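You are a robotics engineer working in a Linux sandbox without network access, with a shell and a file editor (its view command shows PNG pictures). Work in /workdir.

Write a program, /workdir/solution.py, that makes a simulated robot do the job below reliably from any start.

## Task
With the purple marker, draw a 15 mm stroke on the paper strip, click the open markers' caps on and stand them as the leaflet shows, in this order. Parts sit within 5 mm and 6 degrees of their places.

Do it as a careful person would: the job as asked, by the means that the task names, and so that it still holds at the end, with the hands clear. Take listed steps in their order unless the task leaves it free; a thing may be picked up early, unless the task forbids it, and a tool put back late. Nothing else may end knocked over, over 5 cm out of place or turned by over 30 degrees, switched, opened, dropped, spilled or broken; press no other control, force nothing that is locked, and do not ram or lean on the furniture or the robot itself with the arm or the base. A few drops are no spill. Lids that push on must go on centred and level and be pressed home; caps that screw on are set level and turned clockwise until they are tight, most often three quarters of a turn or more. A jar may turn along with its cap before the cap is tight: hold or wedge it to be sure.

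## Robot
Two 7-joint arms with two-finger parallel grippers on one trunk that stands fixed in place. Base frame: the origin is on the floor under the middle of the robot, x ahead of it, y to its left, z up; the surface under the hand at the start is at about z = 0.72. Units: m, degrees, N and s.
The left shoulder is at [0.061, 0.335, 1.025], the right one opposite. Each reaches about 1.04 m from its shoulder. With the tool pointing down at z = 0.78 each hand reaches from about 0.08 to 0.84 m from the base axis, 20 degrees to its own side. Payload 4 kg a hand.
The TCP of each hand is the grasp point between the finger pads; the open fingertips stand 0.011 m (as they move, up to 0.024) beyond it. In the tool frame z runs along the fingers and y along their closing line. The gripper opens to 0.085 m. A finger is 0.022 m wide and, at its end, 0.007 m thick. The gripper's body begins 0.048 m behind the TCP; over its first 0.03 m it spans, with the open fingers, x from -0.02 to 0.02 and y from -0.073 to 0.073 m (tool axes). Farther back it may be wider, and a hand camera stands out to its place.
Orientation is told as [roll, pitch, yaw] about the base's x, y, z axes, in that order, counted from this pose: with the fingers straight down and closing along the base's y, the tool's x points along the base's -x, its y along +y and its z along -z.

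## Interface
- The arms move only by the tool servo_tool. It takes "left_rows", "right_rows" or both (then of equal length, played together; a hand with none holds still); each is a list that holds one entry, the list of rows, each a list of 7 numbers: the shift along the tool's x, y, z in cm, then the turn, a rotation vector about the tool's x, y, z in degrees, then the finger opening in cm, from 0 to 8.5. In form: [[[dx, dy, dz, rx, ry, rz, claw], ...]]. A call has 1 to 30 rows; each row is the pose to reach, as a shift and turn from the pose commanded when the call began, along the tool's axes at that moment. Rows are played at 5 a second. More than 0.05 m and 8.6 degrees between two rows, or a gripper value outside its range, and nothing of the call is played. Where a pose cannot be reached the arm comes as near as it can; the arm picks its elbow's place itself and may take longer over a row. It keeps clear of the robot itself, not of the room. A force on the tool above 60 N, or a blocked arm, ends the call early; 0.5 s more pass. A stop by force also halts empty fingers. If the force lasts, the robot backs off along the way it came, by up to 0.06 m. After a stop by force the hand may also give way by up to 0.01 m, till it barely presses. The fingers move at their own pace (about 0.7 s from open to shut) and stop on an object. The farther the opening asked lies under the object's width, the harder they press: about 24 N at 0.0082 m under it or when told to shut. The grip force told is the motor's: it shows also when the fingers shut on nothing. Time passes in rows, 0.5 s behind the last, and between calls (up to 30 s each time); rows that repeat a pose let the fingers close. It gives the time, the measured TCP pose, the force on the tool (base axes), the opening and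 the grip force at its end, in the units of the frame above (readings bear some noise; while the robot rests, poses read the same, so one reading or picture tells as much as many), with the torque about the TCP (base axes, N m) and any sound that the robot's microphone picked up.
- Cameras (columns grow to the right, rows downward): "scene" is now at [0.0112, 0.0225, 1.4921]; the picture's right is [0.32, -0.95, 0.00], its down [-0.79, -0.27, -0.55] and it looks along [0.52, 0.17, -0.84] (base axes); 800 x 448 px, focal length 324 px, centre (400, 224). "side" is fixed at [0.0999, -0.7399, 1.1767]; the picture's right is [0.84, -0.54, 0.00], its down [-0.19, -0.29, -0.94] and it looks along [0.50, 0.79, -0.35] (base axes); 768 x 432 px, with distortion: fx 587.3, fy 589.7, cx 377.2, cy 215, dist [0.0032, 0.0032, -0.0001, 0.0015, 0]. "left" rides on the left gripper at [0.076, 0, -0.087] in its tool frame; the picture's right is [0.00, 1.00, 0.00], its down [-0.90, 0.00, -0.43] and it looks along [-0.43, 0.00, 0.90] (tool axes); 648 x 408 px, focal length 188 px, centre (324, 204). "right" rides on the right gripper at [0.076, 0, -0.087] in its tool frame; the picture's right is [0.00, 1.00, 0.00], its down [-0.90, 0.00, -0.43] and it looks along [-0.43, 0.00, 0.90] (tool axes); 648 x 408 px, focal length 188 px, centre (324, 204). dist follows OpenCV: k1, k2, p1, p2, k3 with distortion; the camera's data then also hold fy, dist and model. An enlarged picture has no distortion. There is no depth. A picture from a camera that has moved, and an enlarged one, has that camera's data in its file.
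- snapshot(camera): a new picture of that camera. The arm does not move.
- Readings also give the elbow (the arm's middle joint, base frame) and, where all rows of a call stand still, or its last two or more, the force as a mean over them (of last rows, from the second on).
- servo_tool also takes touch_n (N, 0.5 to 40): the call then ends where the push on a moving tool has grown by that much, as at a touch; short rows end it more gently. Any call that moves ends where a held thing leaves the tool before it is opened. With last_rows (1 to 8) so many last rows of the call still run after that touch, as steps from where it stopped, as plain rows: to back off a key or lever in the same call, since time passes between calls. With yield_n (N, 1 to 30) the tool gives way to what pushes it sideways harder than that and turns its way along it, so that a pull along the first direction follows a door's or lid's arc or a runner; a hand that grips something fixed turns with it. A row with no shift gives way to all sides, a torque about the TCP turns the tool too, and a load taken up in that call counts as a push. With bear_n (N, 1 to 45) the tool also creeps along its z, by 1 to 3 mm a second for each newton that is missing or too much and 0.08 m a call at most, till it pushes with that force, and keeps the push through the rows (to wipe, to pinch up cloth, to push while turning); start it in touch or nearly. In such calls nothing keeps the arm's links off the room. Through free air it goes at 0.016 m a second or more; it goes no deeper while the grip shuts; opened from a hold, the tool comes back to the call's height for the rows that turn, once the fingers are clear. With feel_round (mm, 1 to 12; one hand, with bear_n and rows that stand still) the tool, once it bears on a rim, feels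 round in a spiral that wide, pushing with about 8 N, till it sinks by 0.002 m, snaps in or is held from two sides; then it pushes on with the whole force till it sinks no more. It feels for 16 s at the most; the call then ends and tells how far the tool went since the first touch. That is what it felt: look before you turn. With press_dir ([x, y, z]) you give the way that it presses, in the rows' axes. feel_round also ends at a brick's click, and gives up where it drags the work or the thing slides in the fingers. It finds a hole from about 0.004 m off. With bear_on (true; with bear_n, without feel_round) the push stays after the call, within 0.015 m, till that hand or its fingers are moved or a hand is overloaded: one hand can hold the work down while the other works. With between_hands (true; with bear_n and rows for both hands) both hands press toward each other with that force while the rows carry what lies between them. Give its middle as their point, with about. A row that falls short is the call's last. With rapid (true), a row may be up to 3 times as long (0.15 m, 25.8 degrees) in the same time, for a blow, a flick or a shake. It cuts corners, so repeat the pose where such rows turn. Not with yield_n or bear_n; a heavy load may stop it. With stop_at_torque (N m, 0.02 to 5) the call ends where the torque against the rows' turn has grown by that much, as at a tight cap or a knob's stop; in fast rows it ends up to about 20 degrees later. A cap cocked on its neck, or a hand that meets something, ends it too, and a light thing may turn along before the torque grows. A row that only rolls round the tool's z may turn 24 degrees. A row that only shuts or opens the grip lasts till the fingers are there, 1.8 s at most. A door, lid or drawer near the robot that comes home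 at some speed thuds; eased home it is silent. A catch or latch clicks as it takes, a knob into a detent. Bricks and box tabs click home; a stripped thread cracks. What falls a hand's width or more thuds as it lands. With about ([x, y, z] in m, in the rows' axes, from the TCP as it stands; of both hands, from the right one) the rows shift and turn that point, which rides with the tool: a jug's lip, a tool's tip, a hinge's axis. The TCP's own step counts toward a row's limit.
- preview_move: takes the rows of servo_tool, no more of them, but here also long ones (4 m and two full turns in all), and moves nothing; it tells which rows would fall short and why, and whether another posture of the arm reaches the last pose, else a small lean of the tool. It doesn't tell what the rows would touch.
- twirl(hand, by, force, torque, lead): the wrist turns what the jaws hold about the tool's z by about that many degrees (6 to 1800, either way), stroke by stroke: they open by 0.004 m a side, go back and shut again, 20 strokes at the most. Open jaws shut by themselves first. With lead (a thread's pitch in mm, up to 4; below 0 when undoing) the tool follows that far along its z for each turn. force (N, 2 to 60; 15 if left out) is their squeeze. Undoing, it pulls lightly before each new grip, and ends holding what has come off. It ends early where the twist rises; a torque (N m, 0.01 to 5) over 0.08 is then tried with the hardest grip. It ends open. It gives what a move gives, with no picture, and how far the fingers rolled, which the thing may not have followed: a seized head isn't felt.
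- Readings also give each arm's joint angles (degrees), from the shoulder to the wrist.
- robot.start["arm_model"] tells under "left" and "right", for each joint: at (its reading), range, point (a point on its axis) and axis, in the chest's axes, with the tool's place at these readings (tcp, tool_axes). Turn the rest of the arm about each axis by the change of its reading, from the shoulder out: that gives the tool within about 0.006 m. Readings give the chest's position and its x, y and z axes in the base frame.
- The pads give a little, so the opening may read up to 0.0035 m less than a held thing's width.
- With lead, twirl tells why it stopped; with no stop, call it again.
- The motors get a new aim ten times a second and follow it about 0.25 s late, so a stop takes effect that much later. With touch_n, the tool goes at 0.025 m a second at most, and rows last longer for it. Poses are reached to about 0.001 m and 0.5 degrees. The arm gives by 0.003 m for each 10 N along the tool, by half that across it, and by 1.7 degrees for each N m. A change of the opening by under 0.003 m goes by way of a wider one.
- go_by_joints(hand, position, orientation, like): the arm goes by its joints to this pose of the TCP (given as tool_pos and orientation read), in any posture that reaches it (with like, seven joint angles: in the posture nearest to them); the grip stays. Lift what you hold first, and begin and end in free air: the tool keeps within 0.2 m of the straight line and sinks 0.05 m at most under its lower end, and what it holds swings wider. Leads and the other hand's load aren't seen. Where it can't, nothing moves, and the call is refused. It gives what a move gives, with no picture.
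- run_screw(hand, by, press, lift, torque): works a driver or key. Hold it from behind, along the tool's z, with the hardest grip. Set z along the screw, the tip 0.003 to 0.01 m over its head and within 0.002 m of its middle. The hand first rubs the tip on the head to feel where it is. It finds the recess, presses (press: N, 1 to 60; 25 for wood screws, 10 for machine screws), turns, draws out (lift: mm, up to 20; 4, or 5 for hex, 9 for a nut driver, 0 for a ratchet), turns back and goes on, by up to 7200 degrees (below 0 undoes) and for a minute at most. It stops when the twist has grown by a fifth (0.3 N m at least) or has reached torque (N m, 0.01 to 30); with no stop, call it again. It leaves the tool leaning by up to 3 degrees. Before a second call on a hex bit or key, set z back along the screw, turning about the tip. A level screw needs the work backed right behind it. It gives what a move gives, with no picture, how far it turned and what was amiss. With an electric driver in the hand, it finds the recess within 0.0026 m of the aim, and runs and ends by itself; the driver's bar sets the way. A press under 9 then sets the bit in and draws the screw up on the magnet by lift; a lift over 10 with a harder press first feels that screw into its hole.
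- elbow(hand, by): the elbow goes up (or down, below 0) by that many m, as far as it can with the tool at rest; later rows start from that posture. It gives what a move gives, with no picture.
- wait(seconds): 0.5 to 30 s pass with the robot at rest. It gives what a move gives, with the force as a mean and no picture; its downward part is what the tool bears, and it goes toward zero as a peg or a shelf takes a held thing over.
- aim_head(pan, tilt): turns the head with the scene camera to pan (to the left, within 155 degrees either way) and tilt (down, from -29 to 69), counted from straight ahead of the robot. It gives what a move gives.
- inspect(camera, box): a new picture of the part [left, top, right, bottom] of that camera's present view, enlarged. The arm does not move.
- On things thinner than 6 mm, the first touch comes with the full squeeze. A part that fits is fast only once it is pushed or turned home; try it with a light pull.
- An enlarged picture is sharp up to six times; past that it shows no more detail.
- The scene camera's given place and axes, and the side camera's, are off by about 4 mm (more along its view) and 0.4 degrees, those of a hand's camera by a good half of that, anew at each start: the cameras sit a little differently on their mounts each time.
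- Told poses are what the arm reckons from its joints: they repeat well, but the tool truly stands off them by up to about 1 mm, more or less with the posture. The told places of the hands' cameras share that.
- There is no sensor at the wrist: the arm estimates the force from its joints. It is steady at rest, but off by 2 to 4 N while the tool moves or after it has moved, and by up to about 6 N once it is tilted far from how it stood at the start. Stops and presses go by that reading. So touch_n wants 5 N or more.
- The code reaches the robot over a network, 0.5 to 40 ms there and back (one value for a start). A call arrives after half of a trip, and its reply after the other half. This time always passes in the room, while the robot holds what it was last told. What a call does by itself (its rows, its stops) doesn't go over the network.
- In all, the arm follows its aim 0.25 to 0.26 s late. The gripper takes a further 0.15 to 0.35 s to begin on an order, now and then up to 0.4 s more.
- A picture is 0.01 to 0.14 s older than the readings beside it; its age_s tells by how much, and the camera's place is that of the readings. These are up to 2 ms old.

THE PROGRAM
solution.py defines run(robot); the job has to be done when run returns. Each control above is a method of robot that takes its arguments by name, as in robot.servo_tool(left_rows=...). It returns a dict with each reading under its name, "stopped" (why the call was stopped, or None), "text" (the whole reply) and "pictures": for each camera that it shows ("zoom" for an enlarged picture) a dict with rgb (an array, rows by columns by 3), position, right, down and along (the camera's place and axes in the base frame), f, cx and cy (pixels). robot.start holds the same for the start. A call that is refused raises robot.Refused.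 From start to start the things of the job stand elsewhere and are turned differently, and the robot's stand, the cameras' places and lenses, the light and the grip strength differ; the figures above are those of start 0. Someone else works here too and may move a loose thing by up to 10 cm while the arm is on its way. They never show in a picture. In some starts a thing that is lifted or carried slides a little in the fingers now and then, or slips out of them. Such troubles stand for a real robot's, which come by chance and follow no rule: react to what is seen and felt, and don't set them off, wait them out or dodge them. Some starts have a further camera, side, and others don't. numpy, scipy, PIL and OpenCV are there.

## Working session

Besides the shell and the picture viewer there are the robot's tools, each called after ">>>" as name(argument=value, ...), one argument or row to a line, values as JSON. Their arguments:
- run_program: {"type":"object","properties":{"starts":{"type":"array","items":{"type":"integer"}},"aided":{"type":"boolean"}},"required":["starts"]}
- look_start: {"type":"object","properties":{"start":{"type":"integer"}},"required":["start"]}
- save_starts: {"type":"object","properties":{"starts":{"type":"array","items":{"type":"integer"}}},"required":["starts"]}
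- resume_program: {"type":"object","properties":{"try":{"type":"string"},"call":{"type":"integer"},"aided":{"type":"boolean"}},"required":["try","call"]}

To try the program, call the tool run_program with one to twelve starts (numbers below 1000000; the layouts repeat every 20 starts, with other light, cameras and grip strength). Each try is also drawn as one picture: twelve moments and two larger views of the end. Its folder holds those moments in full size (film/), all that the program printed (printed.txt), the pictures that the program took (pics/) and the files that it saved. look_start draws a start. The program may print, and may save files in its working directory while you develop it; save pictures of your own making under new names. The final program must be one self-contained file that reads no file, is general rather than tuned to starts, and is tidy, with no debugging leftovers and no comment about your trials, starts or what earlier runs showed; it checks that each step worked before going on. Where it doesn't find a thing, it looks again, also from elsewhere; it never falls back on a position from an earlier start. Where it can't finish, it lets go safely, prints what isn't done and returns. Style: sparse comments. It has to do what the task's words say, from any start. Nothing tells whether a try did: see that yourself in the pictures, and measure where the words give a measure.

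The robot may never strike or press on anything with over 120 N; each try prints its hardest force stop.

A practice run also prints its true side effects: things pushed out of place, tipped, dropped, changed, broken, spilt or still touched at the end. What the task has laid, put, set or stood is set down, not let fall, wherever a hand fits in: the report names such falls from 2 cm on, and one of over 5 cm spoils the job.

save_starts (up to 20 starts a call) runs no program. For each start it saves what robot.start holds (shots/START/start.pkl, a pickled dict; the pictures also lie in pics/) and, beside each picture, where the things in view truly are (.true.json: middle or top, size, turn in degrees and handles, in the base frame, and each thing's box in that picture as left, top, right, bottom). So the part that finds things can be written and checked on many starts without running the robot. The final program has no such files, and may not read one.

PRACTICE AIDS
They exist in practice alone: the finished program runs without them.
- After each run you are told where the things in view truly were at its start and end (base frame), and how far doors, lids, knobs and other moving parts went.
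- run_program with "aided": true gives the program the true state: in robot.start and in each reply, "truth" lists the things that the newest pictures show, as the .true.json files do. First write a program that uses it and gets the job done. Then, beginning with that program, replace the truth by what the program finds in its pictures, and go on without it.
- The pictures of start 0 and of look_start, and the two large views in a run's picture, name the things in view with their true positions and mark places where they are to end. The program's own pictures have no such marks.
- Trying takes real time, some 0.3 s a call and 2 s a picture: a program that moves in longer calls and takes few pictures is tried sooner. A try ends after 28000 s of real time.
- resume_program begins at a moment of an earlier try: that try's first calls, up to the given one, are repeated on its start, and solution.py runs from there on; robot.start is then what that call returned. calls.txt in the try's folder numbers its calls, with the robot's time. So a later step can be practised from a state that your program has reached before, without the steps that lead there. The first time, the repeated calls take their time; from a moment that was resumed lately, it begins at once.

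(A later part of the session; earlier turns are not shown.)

```bash
cd /workdir && cat src/a_core.py src/b0_dev.py src/b_mount.py src/c_shapes.py
```

```text
"""Draw a test stroke with the purple marker, then cap each open marker and stand it behind its dot.

The right hand takes a marker from the tray and offers it nib up. The left hand clicks the cap
on, keeps hold of the cap and lowers the marker into its hole. Lengths in m, angles in degrees.
"""
import itertools
from collections import namedtuple
from contextlib import suppress
from functools import partial

import cv2
import numpy as np
from scipy.optimize import linear_sum_assignment
from scipy.spatial.transform import Rotation

TABLE = 0.72
UP = np.array([0.0, 0.0, 1.0])
TOOL_DOWN = np.diag([-1.0, 1.0, -1.0])
CAMERA_AT = np.array([0.0757, 0.0, -0.0872])
CAMERA_AXES = np.array([[0, -0.9028, -0.43], [1, 0, 0], [0, -0.43, 0.9028]])


class Setback(Exception):
    """A step did not work; the job looks again and repeats it."""


def unit(v):
    return v / np.maximum(np.linalg.norm(v, axis=-1, keepdims=True), 1e-9)


def heading(yaw):
    a = np.radians(yaw)
    return np.stack([np.cos(a), np.sin(a), np.zeros_like(a)], -1)


def azimuth(v):
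    return float(np.degrees(np.arctan2(v[1], v[0])))


def wrap(angle):
    return (angle + 180) % 360 - 180


def at_height(p, z):
    return np.array([p[0], p[1], z])


def facing(yaw, dip=0.0):
    """Tool axes: fingers down, camera side toward yaw, then tipped so that this side dips."""
    return Rotation.from_euler('ZY', [yaw, dip], degrees=True).as_matrix() @ np.diag([1.0, -1.0, -1.0])


def swing(a, b):
    """The least rotation that takes direction a to direction b."""
    normal = np.cross(a, b)
    return Rotation.from_rotvec(unit(normal) * np.arctan2(np.linalg.norm(normal), a @ b)).as_matrix()


def lines(starts, ends, pieces):
    """Straight lines cut into runs of four points: (..., line, 3) to (..., run, 4, 3)."""
    t = ((np.arange(pieces)[:, None] + np.linspace(0, 1, 4)) / pieces)[..., None]
    starts, ends = np.asarray(starts)[..., None, None, :], np.asarray(ends)[..., None, None, :]
    runs = starts + t * (ends - starts)
    return runs.reshape(runs.shape[:-4] + (-1, 4, 3))


def arcs(centre, u, v, first=0, last=360, pieces=8):
    """Runs along centre + u cos + v sin."""
    a = np.radians(first + (last - first) * (np.arange(pieces)[:, None] + np.linspace(0, 1, 4)) / pieces)[..., None]
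    centre, u, v = (np.asarray(x)[..., None, None, :] for x in (centre, u, v))
    return centre + u * np.cos(a) + v * np.sin(a)


def fit(score, start, step, reach, width, tries=3):
    """Maximise score(poses, edge width): a grid around start, then a shrinking cloud around its best cells."""
    cells = np.array(list(itertools.product(*[range(-r, r + 1) for r in reach])))
    values = np.concatenate([score(start + cells[k:k + 3000] * step, width) for k in range(0, len(cells), 3000)])
    draws = np.random.default_rng(0).standard_normal((9, 20 * len(step), len(step)))
    found = []
    for _ in range(tries):
        cell = cells[np.argmax(values)]
        values[np.abs(cells - cell).max(1) <= 1] = -9
        spread = 0.6 * np.eye(len(step))
        for draw, band in zip(draws, np.geomspace(0.8, 0.3, len(draws))):
            cloud = cell + np.vstack([0 * draw[:1], draw, -draw]) @ spread.T
            value = score(start + cloud * step, width * band)
            best = cloud[np.argsort(-value)[:len(cloud) // 8]]
            spread = np.linalg.cholesky(0.8 * (best - cell).T @ (best - cell) / len(best) + 0.2 * spread @ spread.T)
            cell = best.mean(0)
        found.append((start + cell * step, float(value.max())))
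    return max(found, key=lambda pair: pair[1])


class View:
    """A hand camera's picture; mount is the camera's shift in its own axes."""

    def __init__(self, picture, mount=(0, 0, 0), white=(1, 1, 1)):
        self.axes = np.stack([picture['right'], picture['down'], picture['along']], 1)
        self.tool = Rotation.from_matrix(self.axes @ CAMERA_AXES.T).as_matrix()
        self.tcp = picture['position'] - self.tool @ CAMERA_AT
        self.origin = picture['position'] + self.axes @ np.asarray(mount, float)
        self.f, self.centre = picture['f'], np.array([picture['cx'], picture['cy']])
        self.size = np.array(picture['rgb'].shape[1::-1])
        self.rgb = (picture['rgb'].astype(np.float32) + 4) / np.float32(white)
        self.rgb /= np.percentile(self.rgb[::4, ::4].mean(-1), 90)
        self.raw, self.blurs = picture['rgb'], {}

    def white_of_table(self):
        pixels = self.raw[::3, ::3].reshape(-1, 3) + 4.0
        pixels = pixels[pixels.max(1) < 250]
        bright = pixels[pixels.sum(1) > 0.7 * np.percentile(pixels.sum(1), 90)]
        return np.median(bright / bright.mean(1, keepdims=True), 0)

    def log(self, blur):
        blur = round(min(max(blur, 0.6), 4), 1)
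        if blur not in self.blurs:
            self.blurs[blur] = np.log(cv2.GaussianBlur(self.rgb, (0, 0), blur))
        return self.blurs[blur]

    def project(self, points):
        d = ((points - self.origin) @ self.axes).astype(np.float32)
        return np.float32(self.centre) + np.float32(self.f) * d[..., :2] / np.maximum(d[..., 2:], 1e-3)

    def holds(self, uv):
        return np.all((uv > 2) & (uv < self.size - 2), axis=-1)

    def shows(self, points):
        """Whether points are in the picture and not behind the hand."""
        eye, sight = (self.origin - self.tcp) @ self.tool, (points - self.origin) @ self.tool
        x, y, _ = np.moveaxis(eye + sight * (0.015 - eye[2]) / np.maximum(sight[..., 2:], 1e-3), -1, 0)
        return self.holds(self.project(points)) & ((x > 0.013) | (np.abs(y) > 0.035 - x))

    def pick(self, uv, blur):
        flat = np.clip(uv.reshape(-1, 2) - 0.5, -9, 2000).astype(np.float32)
        out = cv2.remap(self.log(blur), np.resize(flat, (-(-len(flat) // 1024), 1024, 2)), None,
                        cv2.INTER_LINEAR, borderMode=cv2.BORDER_REPLICATE)
        return out.reshape(-1, 3)[:len(flat)].reshape(uv.shape[:-1] + (3,))

    def colours(self, points, blur=1.0):
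        """Log colours relative to white."""
        return self.pick(self.project(points), blur)

    def pixels(self, length, points):
        depth = (np.reshape(points, (-1, 3))[::7] - self.origin) @ self.axes[:, 2]
        return length * self.f / max(float(depth.mean()), 0.03)

    def edges(self, runs, width):
        """How clearly each run lies on an edge of the picture, from 0 to 1."""
        pixels = max(self.pixels(width, runs), 1.0)
        uv = self.project(runs)
        middle = (uv[..., 1:, :] + uv[..., :-1, :]) / 2
        across = unit(np.diff(uv, axis=-2))[..., ::-1] * np.float32([pixels, -pixels])
        step = (self.pick(middle + across, 0.6 * pixels) - self.pick(middle - across, 0.6 * pixels)).mean(-2)
        step = np.linalg.norm(step, axis=-1)
        return step / (step + 0.35) * self.holds(middle[..., 1, :])


LOG = open('log.txt', 'a')  #DEV
STOP = ''  #DEV
CALLS = [0, -1]  #DEV
def note(*a):  #DEV
    def f(x):  #DEV
        if isinstance(x, Pose): return '(%s %s)' % (f(x.foot), np.round(x.axis, 3))  #DEV
        if isinstance(x, np.ndarray) and x.shape in ((3,), (4,)) and np.abs(x[:3]).max() < 1.5: return str(np.round(x * [1000, 1000, 1000, 1][:len(x)], 1))  #DEV
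        return '%.4g' % x if isinstance(x, (float, np.floating)) else str(x)  #DEV
    print('%03d/p%d' % tuple(CALLS), *map(f, a), file=LOG, flush=True)  #DEV
def keep(tag, im): cv2.imwrite('my_%03d_%s.png' % (CALLS[0], tag), np.uint8(im))  #DEV
np.set_printoptions(suppress=True, linewidth=200, precision=3)  #DEV
class Counted:  #DEV
    def __init__(s, robot): s.r, s.start, s.Refused = robot, robot.start, robot.Refused  #DEV
    def __getattr__(s, k):  #DEV
        def call(**kw):  #DEV
            r = getattr(s.r, k)(**kw); CALLS[0] += 1; CALLS[1] += k == 'inspect'  #DEV
            if r.get('stopped') or r.get('heard'): note('  >>', k, 't', r.get('t'), r.get('stopped'), r.get('heard'))  #DEV
            return r  #DEV
        return call  #DEV
def fit_mount(view, gap):
    """The camera's true shift on its mount, from a view of the edges of its own open pads."""
    long = np.array([[(11, 1.3, -25), (11, 1.3, 5)], [(11, 6.5, -25), (11, 6.5, 5)],
                     [(-11, 0, -25), (-11, 0, 5)], [(-7, 0, 11), (7, 0, 11)]])
    short = np.array([[(10, 1.5, 9), (10, 6, 9)], [(11, 2, -26.4), (11, 6, -26.4)]])
    pad = np.vstack([lines(long[:, 0], long[:, 1], 4), lines(short[:, 0], short[:, 1], 3)]) / 1000 + [0, gap / 2, 0]
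    runs = view.tcp + np.vstack([pad, pad * [1, -1, 1]]) @ view.tool.T

    def score(shifts, width):
        return view.edges(runs - (shifts @ view.axes.T)[:, None, None], width).mean(-1)

    return fit(score, np.zeros(3), [0.001, 0.001, 0.0015], [7, 7, 7], 0.0007)


Pose = namedtuple('Pose', 'foot axis')


class Shape:
    """A round thing's outline, in mm from its foot along its axis.

    sides: (from, radius, to, radius, pieces); rims: (at, radius, the way its face looks or 0, pieces).
    """

    def __init__(self, sides, rims):
        runs, looks = [], []
        for s0, r0, s1, r1, pieces in sides:
            runs += list(lines([(s0, r0, 0), (s0, -r0, 0)], [(s1, r1, 0), (s1, -r1, 0)], pieces))
            looks += [0] * 2 * pieces
        for s, r, face, pieces in rims:
            runs += list(arcs((s, 0, 0), (0, r, 0), (0, 0, r), 0, 180 + 180 * abs(face), pieces * (1 + abs(face))))
            looks += [0] * pieces + [face] * pieces * abs(face)
        self.runs, self.looks = np.array(runs) / 1000, np.array(looks)
        self.length = self.runs[..., 0].max()
        self.flat = self.runs * [1, 1, 0] - [self.length / 2, 0, 0]

    def outline(self, view, pose):
        """The runs as this view would see them, and which of them face it."""
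        eye = view.origin - pose.foot
        side = unit(np.cross(eye, pose.axis))
        frame = np.stack([np.broadcast_to(pose.axis, side.shape), side, np.cross(pose.axis, side)], -2)
        runs = (self.runs.reshape(-1, 3) @ frame).reshape(frame.shape[:-2] + self.runs.shape) + pose.foot[..., None, None, :]
        return runs, self.looks * (np.sum(eye * pose.axis, -1)[..., None] - self.runs[:, 0, 0]) >= 0

    def match(self, view, pose, width):
        runs, shown = self.outline(view, pose)
        return (view.edges(runs, width) * shown).sum(-1) / shown.sum(-1)


class Hanging(Shape):
    """Seen from above, a white barrel's foot is the one edge with much more blue inside than outside."""

    def match(self, view, pose, width):
        rim = pose.foot + 0.008 * np.cross(pose.axis, unit(np.cross(view.origin - pose.foot, pose.axis)))
        rise = view.colours(rim + 0.004 * pose.axis, 2) - view.colours(rim - 0.004 * pose.axis, 2)
        return super().match(view, pose, width) + 0.1 * (np.tanh(rise[..., 2] / 0.25) - 1)


MARKER = Shape([(3, 8, 101, 8, 6), (108, 5.5, 116, 5.5, 1), (117.3, 5.5, 126, 2.7, 1), (126.3, 2.25, 130, 2, 1), (130.4, 1.6, 132, 0.2, 1)],
               [(0.2, 7.7, -1, 2), (4.5, 8, 0, 2), (104.3, 7.8, 1, 2), (126, 2.4, 0, 1)])
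MARKER_TOP = Shape([(80, 8, 103, 8, 1), (108, 5.5, 116, 5.5, 1), (126.3, 2.25, 131, 1.7, 1)],
                   [(104, 7.9, 1, 4), (116, 5.5, 1, 3), (126, 2.3, 0, 2)])
CAP = Shape([(1, 8.5, 32, 7.65, 2)], [(0, 8.5, -1, 4), (34, 7.3, 1, 4), (34, 5.6, 1, 3)])
CAP_MOUTH = Shape([(1, 8.5, 13, 8.2, 3)], [(0, 8.5, -1, 3)])
CAP_ASIDE = Shape([(0.5, 8.5, 4.5, 8.5, 2), (7, 8, 32, 7.5, 4)], [(0, 8.3, -1, 3), (0, 6.7, -1, 2), (34, 7.2, 1, 3), (34, 5.6, 1, 2)])
CAPPED, HANGING = (kind([(2, 8, 100, 8, 4), (105, 8.5, 136, 7.65, 1)], [(0.2, 7.8, -1, 6), (104, 8.5, 0, 4), (138, 7.3, 1, 3), (138, 5.6, 1, 2)])
                   for kind in (Shape, Hanging))
BARREL = CAPPED.length - CAP.length
PADS, FINGERTIPS = np.array([0, 0, 0.014]), np.array([0, 0, 0.024])


def in_room(grip, tcp, axes):
    return Pose(tcp + grip.foot @ axes.T, grip.axis @ axes.T)


def slid(grip, change):
    """The grip after a slide along the axis, across it, toward a pad, and a pivot between the pads."""
    along, across, aside, pivot = np.moveaxis(change, -1, 0)[..., None]
    y, cos, sin = np.array([0.0, 1.0, 0.0]), np.cos(np.radians(pivot)), np.sin(np.radians(pivot))
    axis, lever = (v * cos + np.cross(y, v) * sin for v in (grip.axis, grip.foot - PADS))
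    return Pose(PADS + lever + along * axis + across * np.cross(y, axis) + aside * y, axis)


def fit_grip(grip, step, reach, shape, view, other_shape=None, other_view=None):
    """How a thing sits in the fingers, from the hand's own view and perhaps the other hand's."""
    def score(changes, width):
        own = changes[:, :4]
        value = shape.match(view, in_room(slid(grip, own), view.tcp, view.tool), width)
        if other_view is not None:
            # The two arms disagree a little about where they are.
            other = own + changes[:, 4:] @ np.eye(2, 4, 1)
            value = (value + other_shape.match(other_view, in_room(slid(grip, other), view.tcp, view.tool), width)) / 2
        return value - np.log1p((changes / usual) ** 2).sum(1) * 0.01

    count = 4 if other_view is None else 6
    usual = np.array([0.004, 0.0015, 0.0005, 2.5, 0.001, 0.0015])[:count]
    change, value = fit(score, np.zeros(count), np.array([*step, 0.0008, 0.001])[:count], [*reach, 0, 1][:count], 0.0008, tries=4)
    if other_view is not None:
        change[1] += change[4]
    return slid(grip, change[:4]), value
```

```bash
cd /workdir && cat src/d_find.py
```

```text
CELL = 0.002
# Cap, nib and dot, in percent of white.
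PAINT = {'purple': [(37, 21, 62), (30, 18, 48), (49, 32, 73)], 'yellow': [(92, 75, 6), (81, 66, 14), (105, 88, 28)],
         'orange': [(77, 33, 6), (55, 24, 9), (105, 54, 26)], 'pink': [(100, 53, 75), (73, 31, 50), (105, 50, 75)],
         'lime': [(42, 72, 18), (15, 37, 23), (60, 90, 32)], 'teal': [(14, 59, 64), (10, 35, 36), (32, 70, 73)],
         'brown': [(31, 18, 10), (28, 18, 14), (49, 34, 25)], 'grey': [(51, 52, 55), (38, 39, 41), (58, 58, 59)]}
CAP_PAINT, NIB_PAINT, DOT_PAINT = (dict(zip(PAINT, np.array(column) / 100)) for column in zip(*PAINT.values()))
BAMBOO = np.array([0.8, 0.64, 0.43])

# What may have to be picked up lying: where it is painted (along it, at what radius) and where it is gripped.
Part = namedtuple('Part', 'name shape paints painted radius held_at')
OPEN_MARKER = Part('marker', MARKER, NIB_PAINT, np.array([0.1285]), 0.001, 0.058)
LOOSE_CAP = Part('cap', CAP_ASIDE, CAP_PAINT, np.array([0.008, 0.017, 0.026]), 0.008, 0.022)
CAPPED_MARKER = Part('capped marker', CAPPED, CAP_PAINT, BARREL + LOOSE_CAP.painted, 0.008, BARREL + LOOSE_CAP.held_at)

HOLES = np.array([(x, y, 0) for y in (29, -17) for x in (63, 21, -21, -63)]) / 1000
DOTS = HOLES - [0, 0.0185, 0]
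CORNERS = np.array([(92, 48, 0), (-92, 48, 0), (-92, -48, 0), (92, -48, 0)]) / 1000
STAND_TOP, PAPER_TOP = TABLE + 0.0465, TABLE + 0.001
HOLE_DEPTH = 0.0385
STANDING = CAPPED.length - HOLE_DEPTH
STAND_EDGES = np.vstack([*arcs(DOTS, (0.0055, 0, 0), (0, 0.0055, 0), pieces=4),
                         *arcs(HOLES - 0.0014 * UP, (0.0085, 0, 0), (0, 0.0085, 0), pieces=4),
                         lines(CORNERS, np.roll(CORNERS, 1, 0), 4)])


def placed(place, points):
    """A thing's points in the room; a place is x, y, z and yaw."""
    frame = np.stack([heading(place[..., 3]), heading(place[..., 3] + 90), 0 * place[..., :3] + UP], -2)
    return (points.reshape(-1, 3) @ frame + place[..., None, :3]).reshape(place.shape[:-1] + points.shape)


def unlike(colours, paint):
    """How far log colours are from a paint; shade counts less than hue."""
    d = np.log((np.exp(colours) + 0.05) / (paint + 0.05))
    shade = d.mean(-1, keepdims=True)
    return np.sqrt(np.sum((d - shade) ** 2, -1) + 0.3 * shade[..., 0] ** 2)


def unlike_in_any_light(colours, paint):
    """The same for a surface that may lie in shadow or catch a gloss."""
    return np.min([unlike(colours, light * (paint + gloss)) for light in (1, 0.6, 0.35) for gloss in (0, 0.06, 0.12)], 0)


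def likeness(view, points, paint):
    """From 0 to 1."""
    colours = view.colours(points, view.pixels(0.0015, points))
    return view.shows(points) * np.exp(-(unlike_in_any_light(colours, paint) / 0.3) ** 2)


def likest(colour, paints):
    return min(paints, key=lambda name: unlike(colour, paints[name]))


def is_cap(colour, name):
    cost = {other: unlike_in_any_light(colour, paint) for other, paint in CAP_PAINT.items()}
    return cost[name] <= min(0.55, *cost.values())


def named(things, colours, paints, limit):
    """Give each paint to one thing at most."""
    if not things:
        return {}
    cost = np.minimum([unlike(np.array(colours), paint) for paint in paints.values()], limit)
    return {list(paints)[k]: things[i] for k, i in zip(*linear_sum_assignment(cost)) if cost[k, i] < limit}


def level_grid(centre, radius, cell=CELL):
    steps = np.arange(-radius, radius, cell)
    return centre + np.stack(np.meshgrid(steps, steps, [0.0], indexing='ij'), -1)[:, :, 0]


def peaks(values, count):
    """The cells of the highest local maxima."""
    cells = np.argwhere(values == cv2.dilate(values, np.ones((9, 9))))
    return [tuple(cell) for cell in cells[np.argsort(-values[tuple(cells.T)])[:count]]]


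def sweep(grid, layers, points, layer_of, count):
    """The best places for a flat pattern whose points each read one of the layers."""
    size, pad, yaws = len(grid), int(np.linalg.norm(points, axis=1).max() / CELL) + 2, np.arange(-180, 180, 3)
    layers = np.pad(np.float32(layers), [(0, 0), (pad, pad), (pad, pad)])
    totals = []
    for yaw in yaws:
        cells = pad + np.rint(placed(np.array([0, 0, 0, yaw]), points) / CELL).astype(int)
        totals.append(sum(layers[k, i:i + size, j:j + size] for k, (i, j, _) in zip(layer_of(yaw), cells)))
    totals = np.array(totals)
    return [np.append(grid[cell], yaws[np.argmax(totals[(..., *cell)])]) for cell in peaks(totals.max(0), count)]


def sweep_edges(view, centre, radius, runs, count, marks=(), paint=None):
    """Likely places of an outline that lies flat at the height of centre and may have painted marks."""
    grid, half = level_grid(centre, radius), 0.003 * heading(np.arange(0, 180, 15))
    layers = [view.edges(grid[:, :, None] + dash, CELL) for dash in lines(-half, half, 1)]
    if paint is not None:
        layers.append(4 * likeness(view, grid, paint))
    slopes = np.array([azimuth(run[-1] - run[0]) for run in runs])
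    points = np.vstack([runs[:, 1:3].mean(1), *marks])
    return sweep(grid, layers, points, lambda yaw: [*np.rint((slopes + yaw) / 15).astype(int) % 12, *[12] * len(marks)], count)


class Stand:
    """The stand: which hole each colour has, and which colours stand in it."""

    def __init__(self):
        self.holes, self.stood = {}, []

    def hole(self, place, name):
        return placed(place, HOLES[self.holes[name]])

    def marks(self):
        """The dots and the tops of the standing caps, each with its paint."""
        return ([(DOTS[k], DOT_PAINT[name]) for name, k in self.holes.items()]
                + [(HOLES[self.holes[name]] + STANDING * UP, CAP_PAINT[name]) for name in self.stood])

    def clear(self, view, place, points):
        """Whether neither the hand nor a standing marker hides points of the stand."""
        points = placed(place, points)
        rise = np.linspace(0.002, STANDING, 21)[:, None] + place[2] - points[:, 2]
        sight = points + rise[..., None] * (view.origin - points) / (view.origin - points)[:, 2:]
        hidden = np.zeros(rise.shape, bool)
        for name in self.stood:
            hidden |= (np.linalg.norm((sight - self.hole(place, name))[..., :2], axis=-1) < 0.0095) & (rise > 0.001)
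        return view.shows(points) & ~hidden.any(0)

    def fit(self, view, place):
        """The refined place and its score, which is 0 if too little of the top shows."""
        runs = STAND_EDGES[self.clear(view, place, STAND_EDGES[:, 1])]
        if len(runs) < 12:
            return place, 0.0

        def score(places, width):
            odd = ((places[:, 2] - STAND_TOP) / 0.002) ** 2 + np.log1p((places[:, 3] - place[3]) ** 2)
            return view.edges(placed(places, runs), width).mean(-1) - 0.01 * odd

        return fit(score, place, np.array([0.0015, 0.0015, 0.001, 1.5]), [3, 3, 0, 2], 0.0015, tries=2)

    def agrees(self, view, place):
        """How well the marks in view show their own colours."""
        shares = [likeness(view, placed(place, mark), paint) for mark, paint in self.marks() if self.clear(view, place, mark[None])]
        return (sum(shares) + 0.25) / (len(shares) + 0.5)

    def has(self, view, place, name):
        """Whether the cap of this colour shows upright over its hole."""
        foot, score = fit_upright(view, CAP, self.hole(place, name) + (STANDING - CAP.length) * UP, 4)
        colour = top_paint(view, foot + CAP.length * UP)
        note(name, 'stands', foot - self.hole(place, name), score, likest(colour, CAP_PAINT))  #DEV
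        return score > 0.25 and is_cap(colour, name)

    def find_empty(self, view, centre, radius):
        between = np.vstack([HOLES, DOTS])[:, None] + [(0.019, 0, 0), (-0.019, 0, 0)]
        found = []
        for place in sweep_edges(view, at_height(centre, STAND_TOP), radius, STAND_EDGES, 8):
            if np.mean(unlike(view.colours(placed(place, between)), BAMBOO) < 0.3) > 0.5:
                # Turned half round, the holes nearly fall on the dots.
                turned = np.append(placed(place, DOTS[0] + HOLES[7]), place[3] + 180)
                found += [self.fit(view, place), self.fit(view, turned)]
        place, score = max(found, key=lambda pair: pair[1], default=(None, 0))
        note('empty stand', place, [round(f[1], 2) for f in found])  #DEV
        return {'stand': place} if score > 0.45 else {}

    def find(self, view, centre, radius):
        if not self.holes:
            return self.find_empty(view, centre, radius)
        grid, marks = level_grid(at_height(centre, STAND_TOP), radius), self.marks()
        layers = [likeness(view, grid + mark[2] * UP, paint) for mark, paint in marks]
        place, score = self.fit(view, sweep(grid, layers, np.array([mark for mark, _ in marks]), lambda yaw: range(len(marks)), 1)[0])
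        note('stand', place, score, self.agrees(view, place))  #DEV
        return {'stand': place} if score > 0.42 and self.agrees(view, place) > 0.5 else {}


def lying(place, length):
    return Pose(place[..., :3] - length / 2 * heading(place[..., 3]), heading(place[..., 3]))


def fit_lying(view, shape, place, reach):
    def score(places, width):
        return shape.match(view, lying(places, shape.length), width) - 0.01 * np.log1p(((places[:, 2] - place[2]) / 0.002) ** 2)

    return fit(score, place, np.array([0.0015, 0.0015, 0.002, 1.0]), reach, 0.0012, tries=2)


def paint_on(view, pose, along, radius):
    """The colours on the side of a round thing that faces the camera."""
    points = pose.foot + np.reshape(along, (-1, 1)) * pose.axis
    points = points + radius * np.cross(pose.axis, unit(np.cross(view.origin - points, pose.axis)))
    return view.colours(points, view.pixels(0.0007, points))


def paint_of(view, part, place):
    return np.median(paint_on(view, lying(place, part.shape.length), part.painted, part.radius), 0)


def find_markers(view, centre, radius, names):
    """The open markers in the tray."""
    places, colours = [], []
    for place in sweep_edges(view, at_height(centre, TABLE + 0.018), radius, MARKER.flat, 30):
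        if np.percentile(paint_on(view, lying(place, MARKER.length), np.arange(0.01, 0.12, 0.003), 0.008).mean(1), 30) > -1.0:
            place, score = fit_lying(view, MARKER, place, [2, 1, 0, 1])
            if score > 0.62 and all(np.linalg.norm(place[:3] - other[:3]) > 0.01 for other in places):
                places.append(place)
                colours.append(paint_of(view, OPEN_MARKER, place))
                note(' marker', place, round(score, 2), likest(colours[-1], NIB_PAINT), round(float(unlike(colours[-1], NIB_PAINT[likest(colours[-1], NIB_PAINT)])), 2))  #DEV
    return named(places, colours, {name: NIB_PAINT[name] for name in names}, 0.5)


def fit_either_way(view, shape, place, reach):
    return max((fit_lying(view, shape, place + [0, 0, 0, turn], reach) for turn in (0, 180)), key=lambda pair: pair[1])


def find_fallen(view, centre, radius, part, name):
    """The place of a part that lies loose, if its paint is right and even the weaker half of its outline shows."""
    shape, paint, tries = part.shape, part.paints[name], []
    marks = np.outer(part.painted - shape.length / 2, [1, 0, 0])
    for place in sweep_edges(view, at_height(centre, TABLE + 0.0085), radius, shape.flat, 8, marks, paint):
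        place, _ = fit_either_way(view, shape, place, [2, 2, 0, 2])
        runs, shown = shape.outline(view, lying(place, shape.length))
        weaker = np.sort(view.edges(runs[shown], 0.0006))[:shown.sum() // 2].mean()
        cost = unlike_in_any_light(paint_of(view, part, place), paint)
        note(name, 'fallen', part.name, place, weaker, cost) if weaker > 0.3 and cost < 0.5 else None  #DEV
        if weaker > 0.38 and cost < 0.35:
            tries.append((weaker - cost, place))
    return max(tries, key=lambda pair: pair[0], default=(0, None))[1]


def fit_upright(view, shape, foot, reach):
    def score(spots, width):
        return shape.match(view, Pose(np.column_stack([spots, np.full(len(spots), foot[2])]), UP), width)

    spot, value = fit(score, foot[:2], np.array([0.001, 0.001]), [reach, reach], 0.001, tries=2)
    return at_height(spot, foot[2]), value


def top_paint(view, tops):
    points = tops[..., None, :] + 0.003 * heading(np.arange(0, 360, 72))
    return np.median(view.colours(points, view.pixels(0.001, points)), -2)


def roundness(view, tops, width):
    """How clearly the weaker part of a cap top's rim shows."""
    rim = arcs(tops, (0.0074, 0, 0), (0, 0.0074, 0))
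    return np.sort(view.edges(rim, width), -1)[..., :5].mean(-1)


def find_caps(view, centre, radius, names, height=TABLE + 0.008):
    """The upright caps whose mouths are at this height."""
    tops = level_grid(at_height(centre, height + CAP.length), radius)
    outline = np.float32([roundness(view, row, 0.0015) + CAP.match(view, Pose(row - CAP.length * UP, UP), 0.0015) for row in tops]) / 2
    paint = top_paint(view, tops)
    found = {}
    for name in names:
        tries = []
        for cell in peaks(np.float32(outline - 0.5 * unlike(paint, CAP_PAINT[name])), 4):
            foot, score = fit_upright(view, CAP, tops[cell] - CAP.length * UP, 4)
            top = foot + CAP.length * UP
            colour = top_paint(view, top)
            if is_cap(colour, name):
                tries.append(((score + roundness(view, top, 0.0008)) / 2 - 0.3 * unlike(colour, CAP_PAINT[name]), foot))
        score, foot = max(tries, key=lambda pair: pair[0], default=(0, None))
        note(name, 'cap', [round(float(t[0]), 2) for t in tries], foot)  #DEV
        if score > 0.3:
            found[name] = foot
    return found


def paper_likeness(view, points):
    """From 0 to 1; paper is a shade bluer than the table."""
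    colours = view.colours(points, view.pixels(0.002, points))
    light = view.shows(points) & (colours.mean(-1) > -1.0) & (np.ptp(colours, axis=-1) < 0.15)
    return light * np.clip((colours[..., 2] - colours[..., 1] - 0.015) / 0.035, 0, 1)


def find_paper(view, centre, radius):
    grid = level_grid(at_height(centre, PAPER_TOP), radius)
    along = np.linspace(-0.14, 0.14, 15)
    inside = np.array([(x, y, 0) for x in along for y in (-0.04, 0, 0.04)])
    outside = np.array([(x, y, 0) for x in along for y in (-0.054, 0.054)] + [(x, y, 0) for x in (-0.156, 0.156) for y in (-0.03, 0, 0.03)])
    blue = paper_likeness(view, grid)
    paper = sweep(grid, [blue, -blue], np.vstack([inside, outside]), lambda yaw: [0] * len(inside) + [1] * len(outside), 1)[0]
    paper[3] = (paper[3] + 90) % 180 - 90
    contrast = paper_likeness(view, placed(paper, inside)).mean() - paper_likeness(view, placed(paper, outside)).mean()
    note('paper', paper, contrast)  #DEV
    return {'paper': paper} if contrast > 0.3 else {}


def inked(view, middle, way):
    """The length of the pale line near middle; it is darker than the paper beside it, most of all in green."""
    cell = 0.00025
    points = placed(np.append(middle, azimuth(way)), level_grid(np.zeros(3), 0.024, cell))
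    light = view.colours(points, view.pixels(0.0004, points)) @ np.float32([-0.25, 1.5, -0.25])
    ink = cv2.morphologyEx(light, cv2.MORPH_BLACKHAT, cv2.getStructuringElement(cv2.MORPH_ELLIPSE, (25, 25)))
    ink = ((ink - np.median(ink)) * view.holds(view.project(points)))[24:-24, 48:-48]
    blots, _ = cv2.findContours(np.uint8(ink > max(0.02, 0.45 * np.percentile(ink, 98))), cv2.RETR_EXTERNAL, cv2.CHAIN_APPROX_NONE)
    keep('ink', np.clip(ink * 1500, 0, 255))  #DEV
    note('tint', np.percentile(ink, [5, 90, 98, 100]).round(3).tolist(), [np.round(cv2.minAreaRect(b)[1]).tolist() for b in blots][:6])  #DEV
    inner = [blot for blot in blots if blot.min() > 0 and np.all(blot.max(0) < np.array(ink.shape[::-1]) - 1)]
    return cell * max((max(cv2.minAreaRect(blot)[1]) + 1 for blot in inner), default=0)
```

```bash
cd /workdir && cat src/f_arm.py
```

```text
HIGH = TABLE + 0.3


class Arm:
    """One arm with its hand camera.

    tcp and axes are the pose that it has been told; grip is the pose of its load in the tool's frame;
    lost_at is where a part may lie that it has lost or missed; source is how its last part was taken.
    """

    def __init__(self, robot, name, yaw, rest, shoulder, posture):
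        self.robot, self.name, self.posture = robot, name, posture
        self.rest, self.shoulder = np.array(rest), np.array(shoulder)
        self.ahead, self.lean = heading(yaw), facing(yaw, -20)
        self.mount, self.white = np.zeros(3), np.ones(3)
        self.tcp, self.axes, self.claw = np.zeros(3), np.eye(3), 0.085
        self.grip = self.lost_at = self.source = None
        self.read(robot.start)

    def read(self, reply):
        self.reply, self.gap = reply, reply[self.name + '_finger_gap']
        tcp = np.array(reply[self.name + '_tool_pos'])
        axes = Rotation.from_euler('xyz', reply[self.name + '_orientation'], degrees=True).as_matrix() @ TOOL_DOWN
        off = max(np.linalg.norm(tcp - self.tcp), 0.13 * np.abs(axes - self.axes).max())
        self.arrived = not reply.get('stopped') and off < 0.01
        if not self.arrived or off > 0.004:
            self.tcp, self.axes = tcp, axes
        if self.grip is not None and not self.holding():
            self.grip, self.lost_at = None, tcp
            raise Setback(f'the {self.name} hand lost its load')

    def command(self, control, goal, **arguments):
        try:
            reply = control(**arguments)
        except self.robot.Refused as refusal:
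            raise Setback(f'a move of the {self.name} arm was refused: {refusal}')
        self.tcp, self.axes = goal
        self.read(reply)

    def sense(self):
        self.read(self.robot.wait(seconds=0.5))

    def holding(self):
        return self.claw == 0 and 0.0135 < self.gap < 0.018

    def held(self):
        return in_room(self.grip, self.tcp, self.axes)

    def pose_for(self, along, point, axes, axis=UP):
        """The tool pose near axes that lines the held thing up with axis and puts one of its points there."""
        axes = swing(axes @ self.grip.axis, axis) @ axes
        return point - axes @ (self.grip.foot + along * self.grip.axis), axes

    def reaches(self, tcp, axes):
        """Whether the arm can travel to this pose."""
        return np.linalg.norm(at_height(tcp, HIGH) - 0.28 * axes[:, 2] - self.shoulder) < 0.71

    def follow(self, stops, step=0.04, hold=0, **options):
        """Go straight through stops, each a TCP with tool axes; False if the last one is not reached."""
        poses, tcp, axes = [], self.tcp, self.axes
        for to, to_axes in stops:
            turn = Rotation.from_matrix(axes.T @ to_axes).as_rotvec()
            count = int(max(np.linalg.norm(to - tcp) / step, np.linalg.norm(turn) / 0.14)) + 1
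            poses += [(tcp + k * (to - tcp), axes @ Rotation.from_rotvec(k * turn).as_matrix()) for k in np.arange(1, count + 1) / count]
            tcp, axes = to, to_axes
        poses += poses[-1:] * hold
        for first in range(0, len(poses), 30):
            part = poses[first:first + 30]
            rows = [[*(100 * self.axes.T @ (tcp - self.tcp)).tolist(),
                     *Rotation.from_matrix(self.axes.T @ axes).as_rotvec(degrees=True).tolist(), 100 * self.claw] for tcp, axes in part]
            self.command(self.robot.servo_tool, part[-1], **options, **{self.name + '_rows': [rows]})
            if not self.arrived:
                note(self.name, 'not arrived', self.tcp - part[-1][0], self.reply[self.name + '_joint angles'] if not self.reply['stopped'] else '')  #DEV
                return False
        return True

    def insist(self):
        if not self.arrived:
            raise Setback(f'the {self.name} arm did not get there: {self.reply.get("stopped") or "out of reach"}')

    def go(self, *stops, **options):
        self.follow(stops, **options)
        self.insist()

    def go_by_joints(self, tcp, axes):
        orientation = Rotation.from_matrix(axes @ TOOL_DOWN).as_euler('xyz', degrees=True).tolist()
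        self.command(self.robot.go_by_joints, (tcp, axes), hand=self.name, position=tcp.tolist(), orientation=orientation, like=self.posture)

    def travel(self, tcp, axes):
        """Up, across and down; across by the joints where the wrist cannot turn the short way."""
        above = at_height(tcp, max(self.tcp[2], tcp[2], HIGH))
        if not self.follow([(at_height(self.tcp, above[2]), self.axes), (above, axes)]) and not self.reply.get('stopped'):
            self.go_by_joints(above, axes)
        self.insist()
        if above[2] > tcp[2] + 0.001:
            self.go((tcp, axes))

    def park(self):
        """Out of the other arm's way; a load only goes sideways, so that it stays over the table."""
        self.travel(self.rest if self.grip is None else np.append(self.tcp[0], self.rest[1:]), self.lean)

    def jaws(self, claw):
        self.claw, self.grip = claw, None
        self.follow([(self.tcp, self.axes)], hold=2)

    def take(self, thing):
        """Shut the fingers on a thing whose pose is known."""
        opening = self.claw
        self.jaws(0)
        note(self.name, 'gap', self.gap)  #DEV
        if not self.holding():
            self.lost_at = self.tcp
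            self.jaws(opening)
            raise Setback(f'the {self.name} fingers missed')
        self.lost_at = None
        self.grip = Pose((thing.foot - self.tcp) @ self.axes * [1, 0, 1], unit(thing.axis @ self.axes * [1, 0, 1]))

    def withdraw(self):
        """Leave the load to the other hand."""
        self.jaws(0.04)
        self.go((self.tcp - 0.08 * self.axes[:, 2], self.axes))
        self.park()

    def put_back(self):
        thing, axes = self.source
        tcp, axes = self.pose_for(0, thing.foot, axes, thing.axis)
        self.travel(tcp + 0.06 * UP, axes)
        self.follow([(tcp, axes)], step=0.004, touch_n=6)
        self.jaws(0.024)
        self.park()

    def look(self, points, margin):
        """A picture, enlarged around points."""
        seen = ((np.reshape(points, (-1, 3)) - self.tcp) @ self.axes - CAMERA_AT) @ CAMERA_AXES
        whole, depth = self.robot.start['pictures'][self.name], np.maximum(seen[:, 2:], 0.03)
        size = np.array(whole['rgb'].shape[1::-1])
        low = (size / 2 + whole['f'] * (seen[:, :2] - margin) / depth).min(0)
        high = (size / 2 + whole['f'] * (seen[:, :2] + margin) / depth).max(0)
        half = size / 2 * np.clip(((high - low) / size).max(), 1 / 5, 1)
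        middle = np.clip((low + high) / 2, half, size - half)
        reply = self.robot.inspect(camera=self.name, box=[int(v) for v in (*(middle - half), *(middle + half))])
        view = View(reply['pictures']['zoom'], self.mount, self.white)
        self.tcp, self.axes = view.tcp, view.tool
        return view

    def survey(self, spot, radius):
        if self.grip is None:
            self.claw = 0.028
        self.travel(at_height(spot - 0.11 * self.ahead, HIGH), self.lean)
        return self.look(at_height(spot, TABLE + 0.03), radius)

    def prepare(self):
        """Take a posture that reaches the whole job, then calibrate the camera on its own pads and on the table."""
        self.go_by_joints(self.rest + [0.08, 0, 0.04], facing(0))
        self.claw, self.mount, tries = 0.085, np.zeros(3), []
        for ahead in (0.2, 0.15, 0.25):
            self.travel(self.rest + [ahead, 0, 0], facing(0, -40))
            tries.append(fit_mount(self.look(self.tcp + np.outer([-0.05, 0.05], self.axes[:, 1]), 0.012), self.claw))
            note(self.name, 'mount', *tries[-1])  #DEV
            if tries[-1][1] > 0.55:
                break
        self.mount = max(tries, key=lambda pair: pair[1])[0]
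        self.white = self.survey(self.rest + 0.11 * self.ahead, 0.18).white_of_table()
        note(self.name, 'white', self.white.tolist(), 'mount', self.mount.tolist())  #DEV
```

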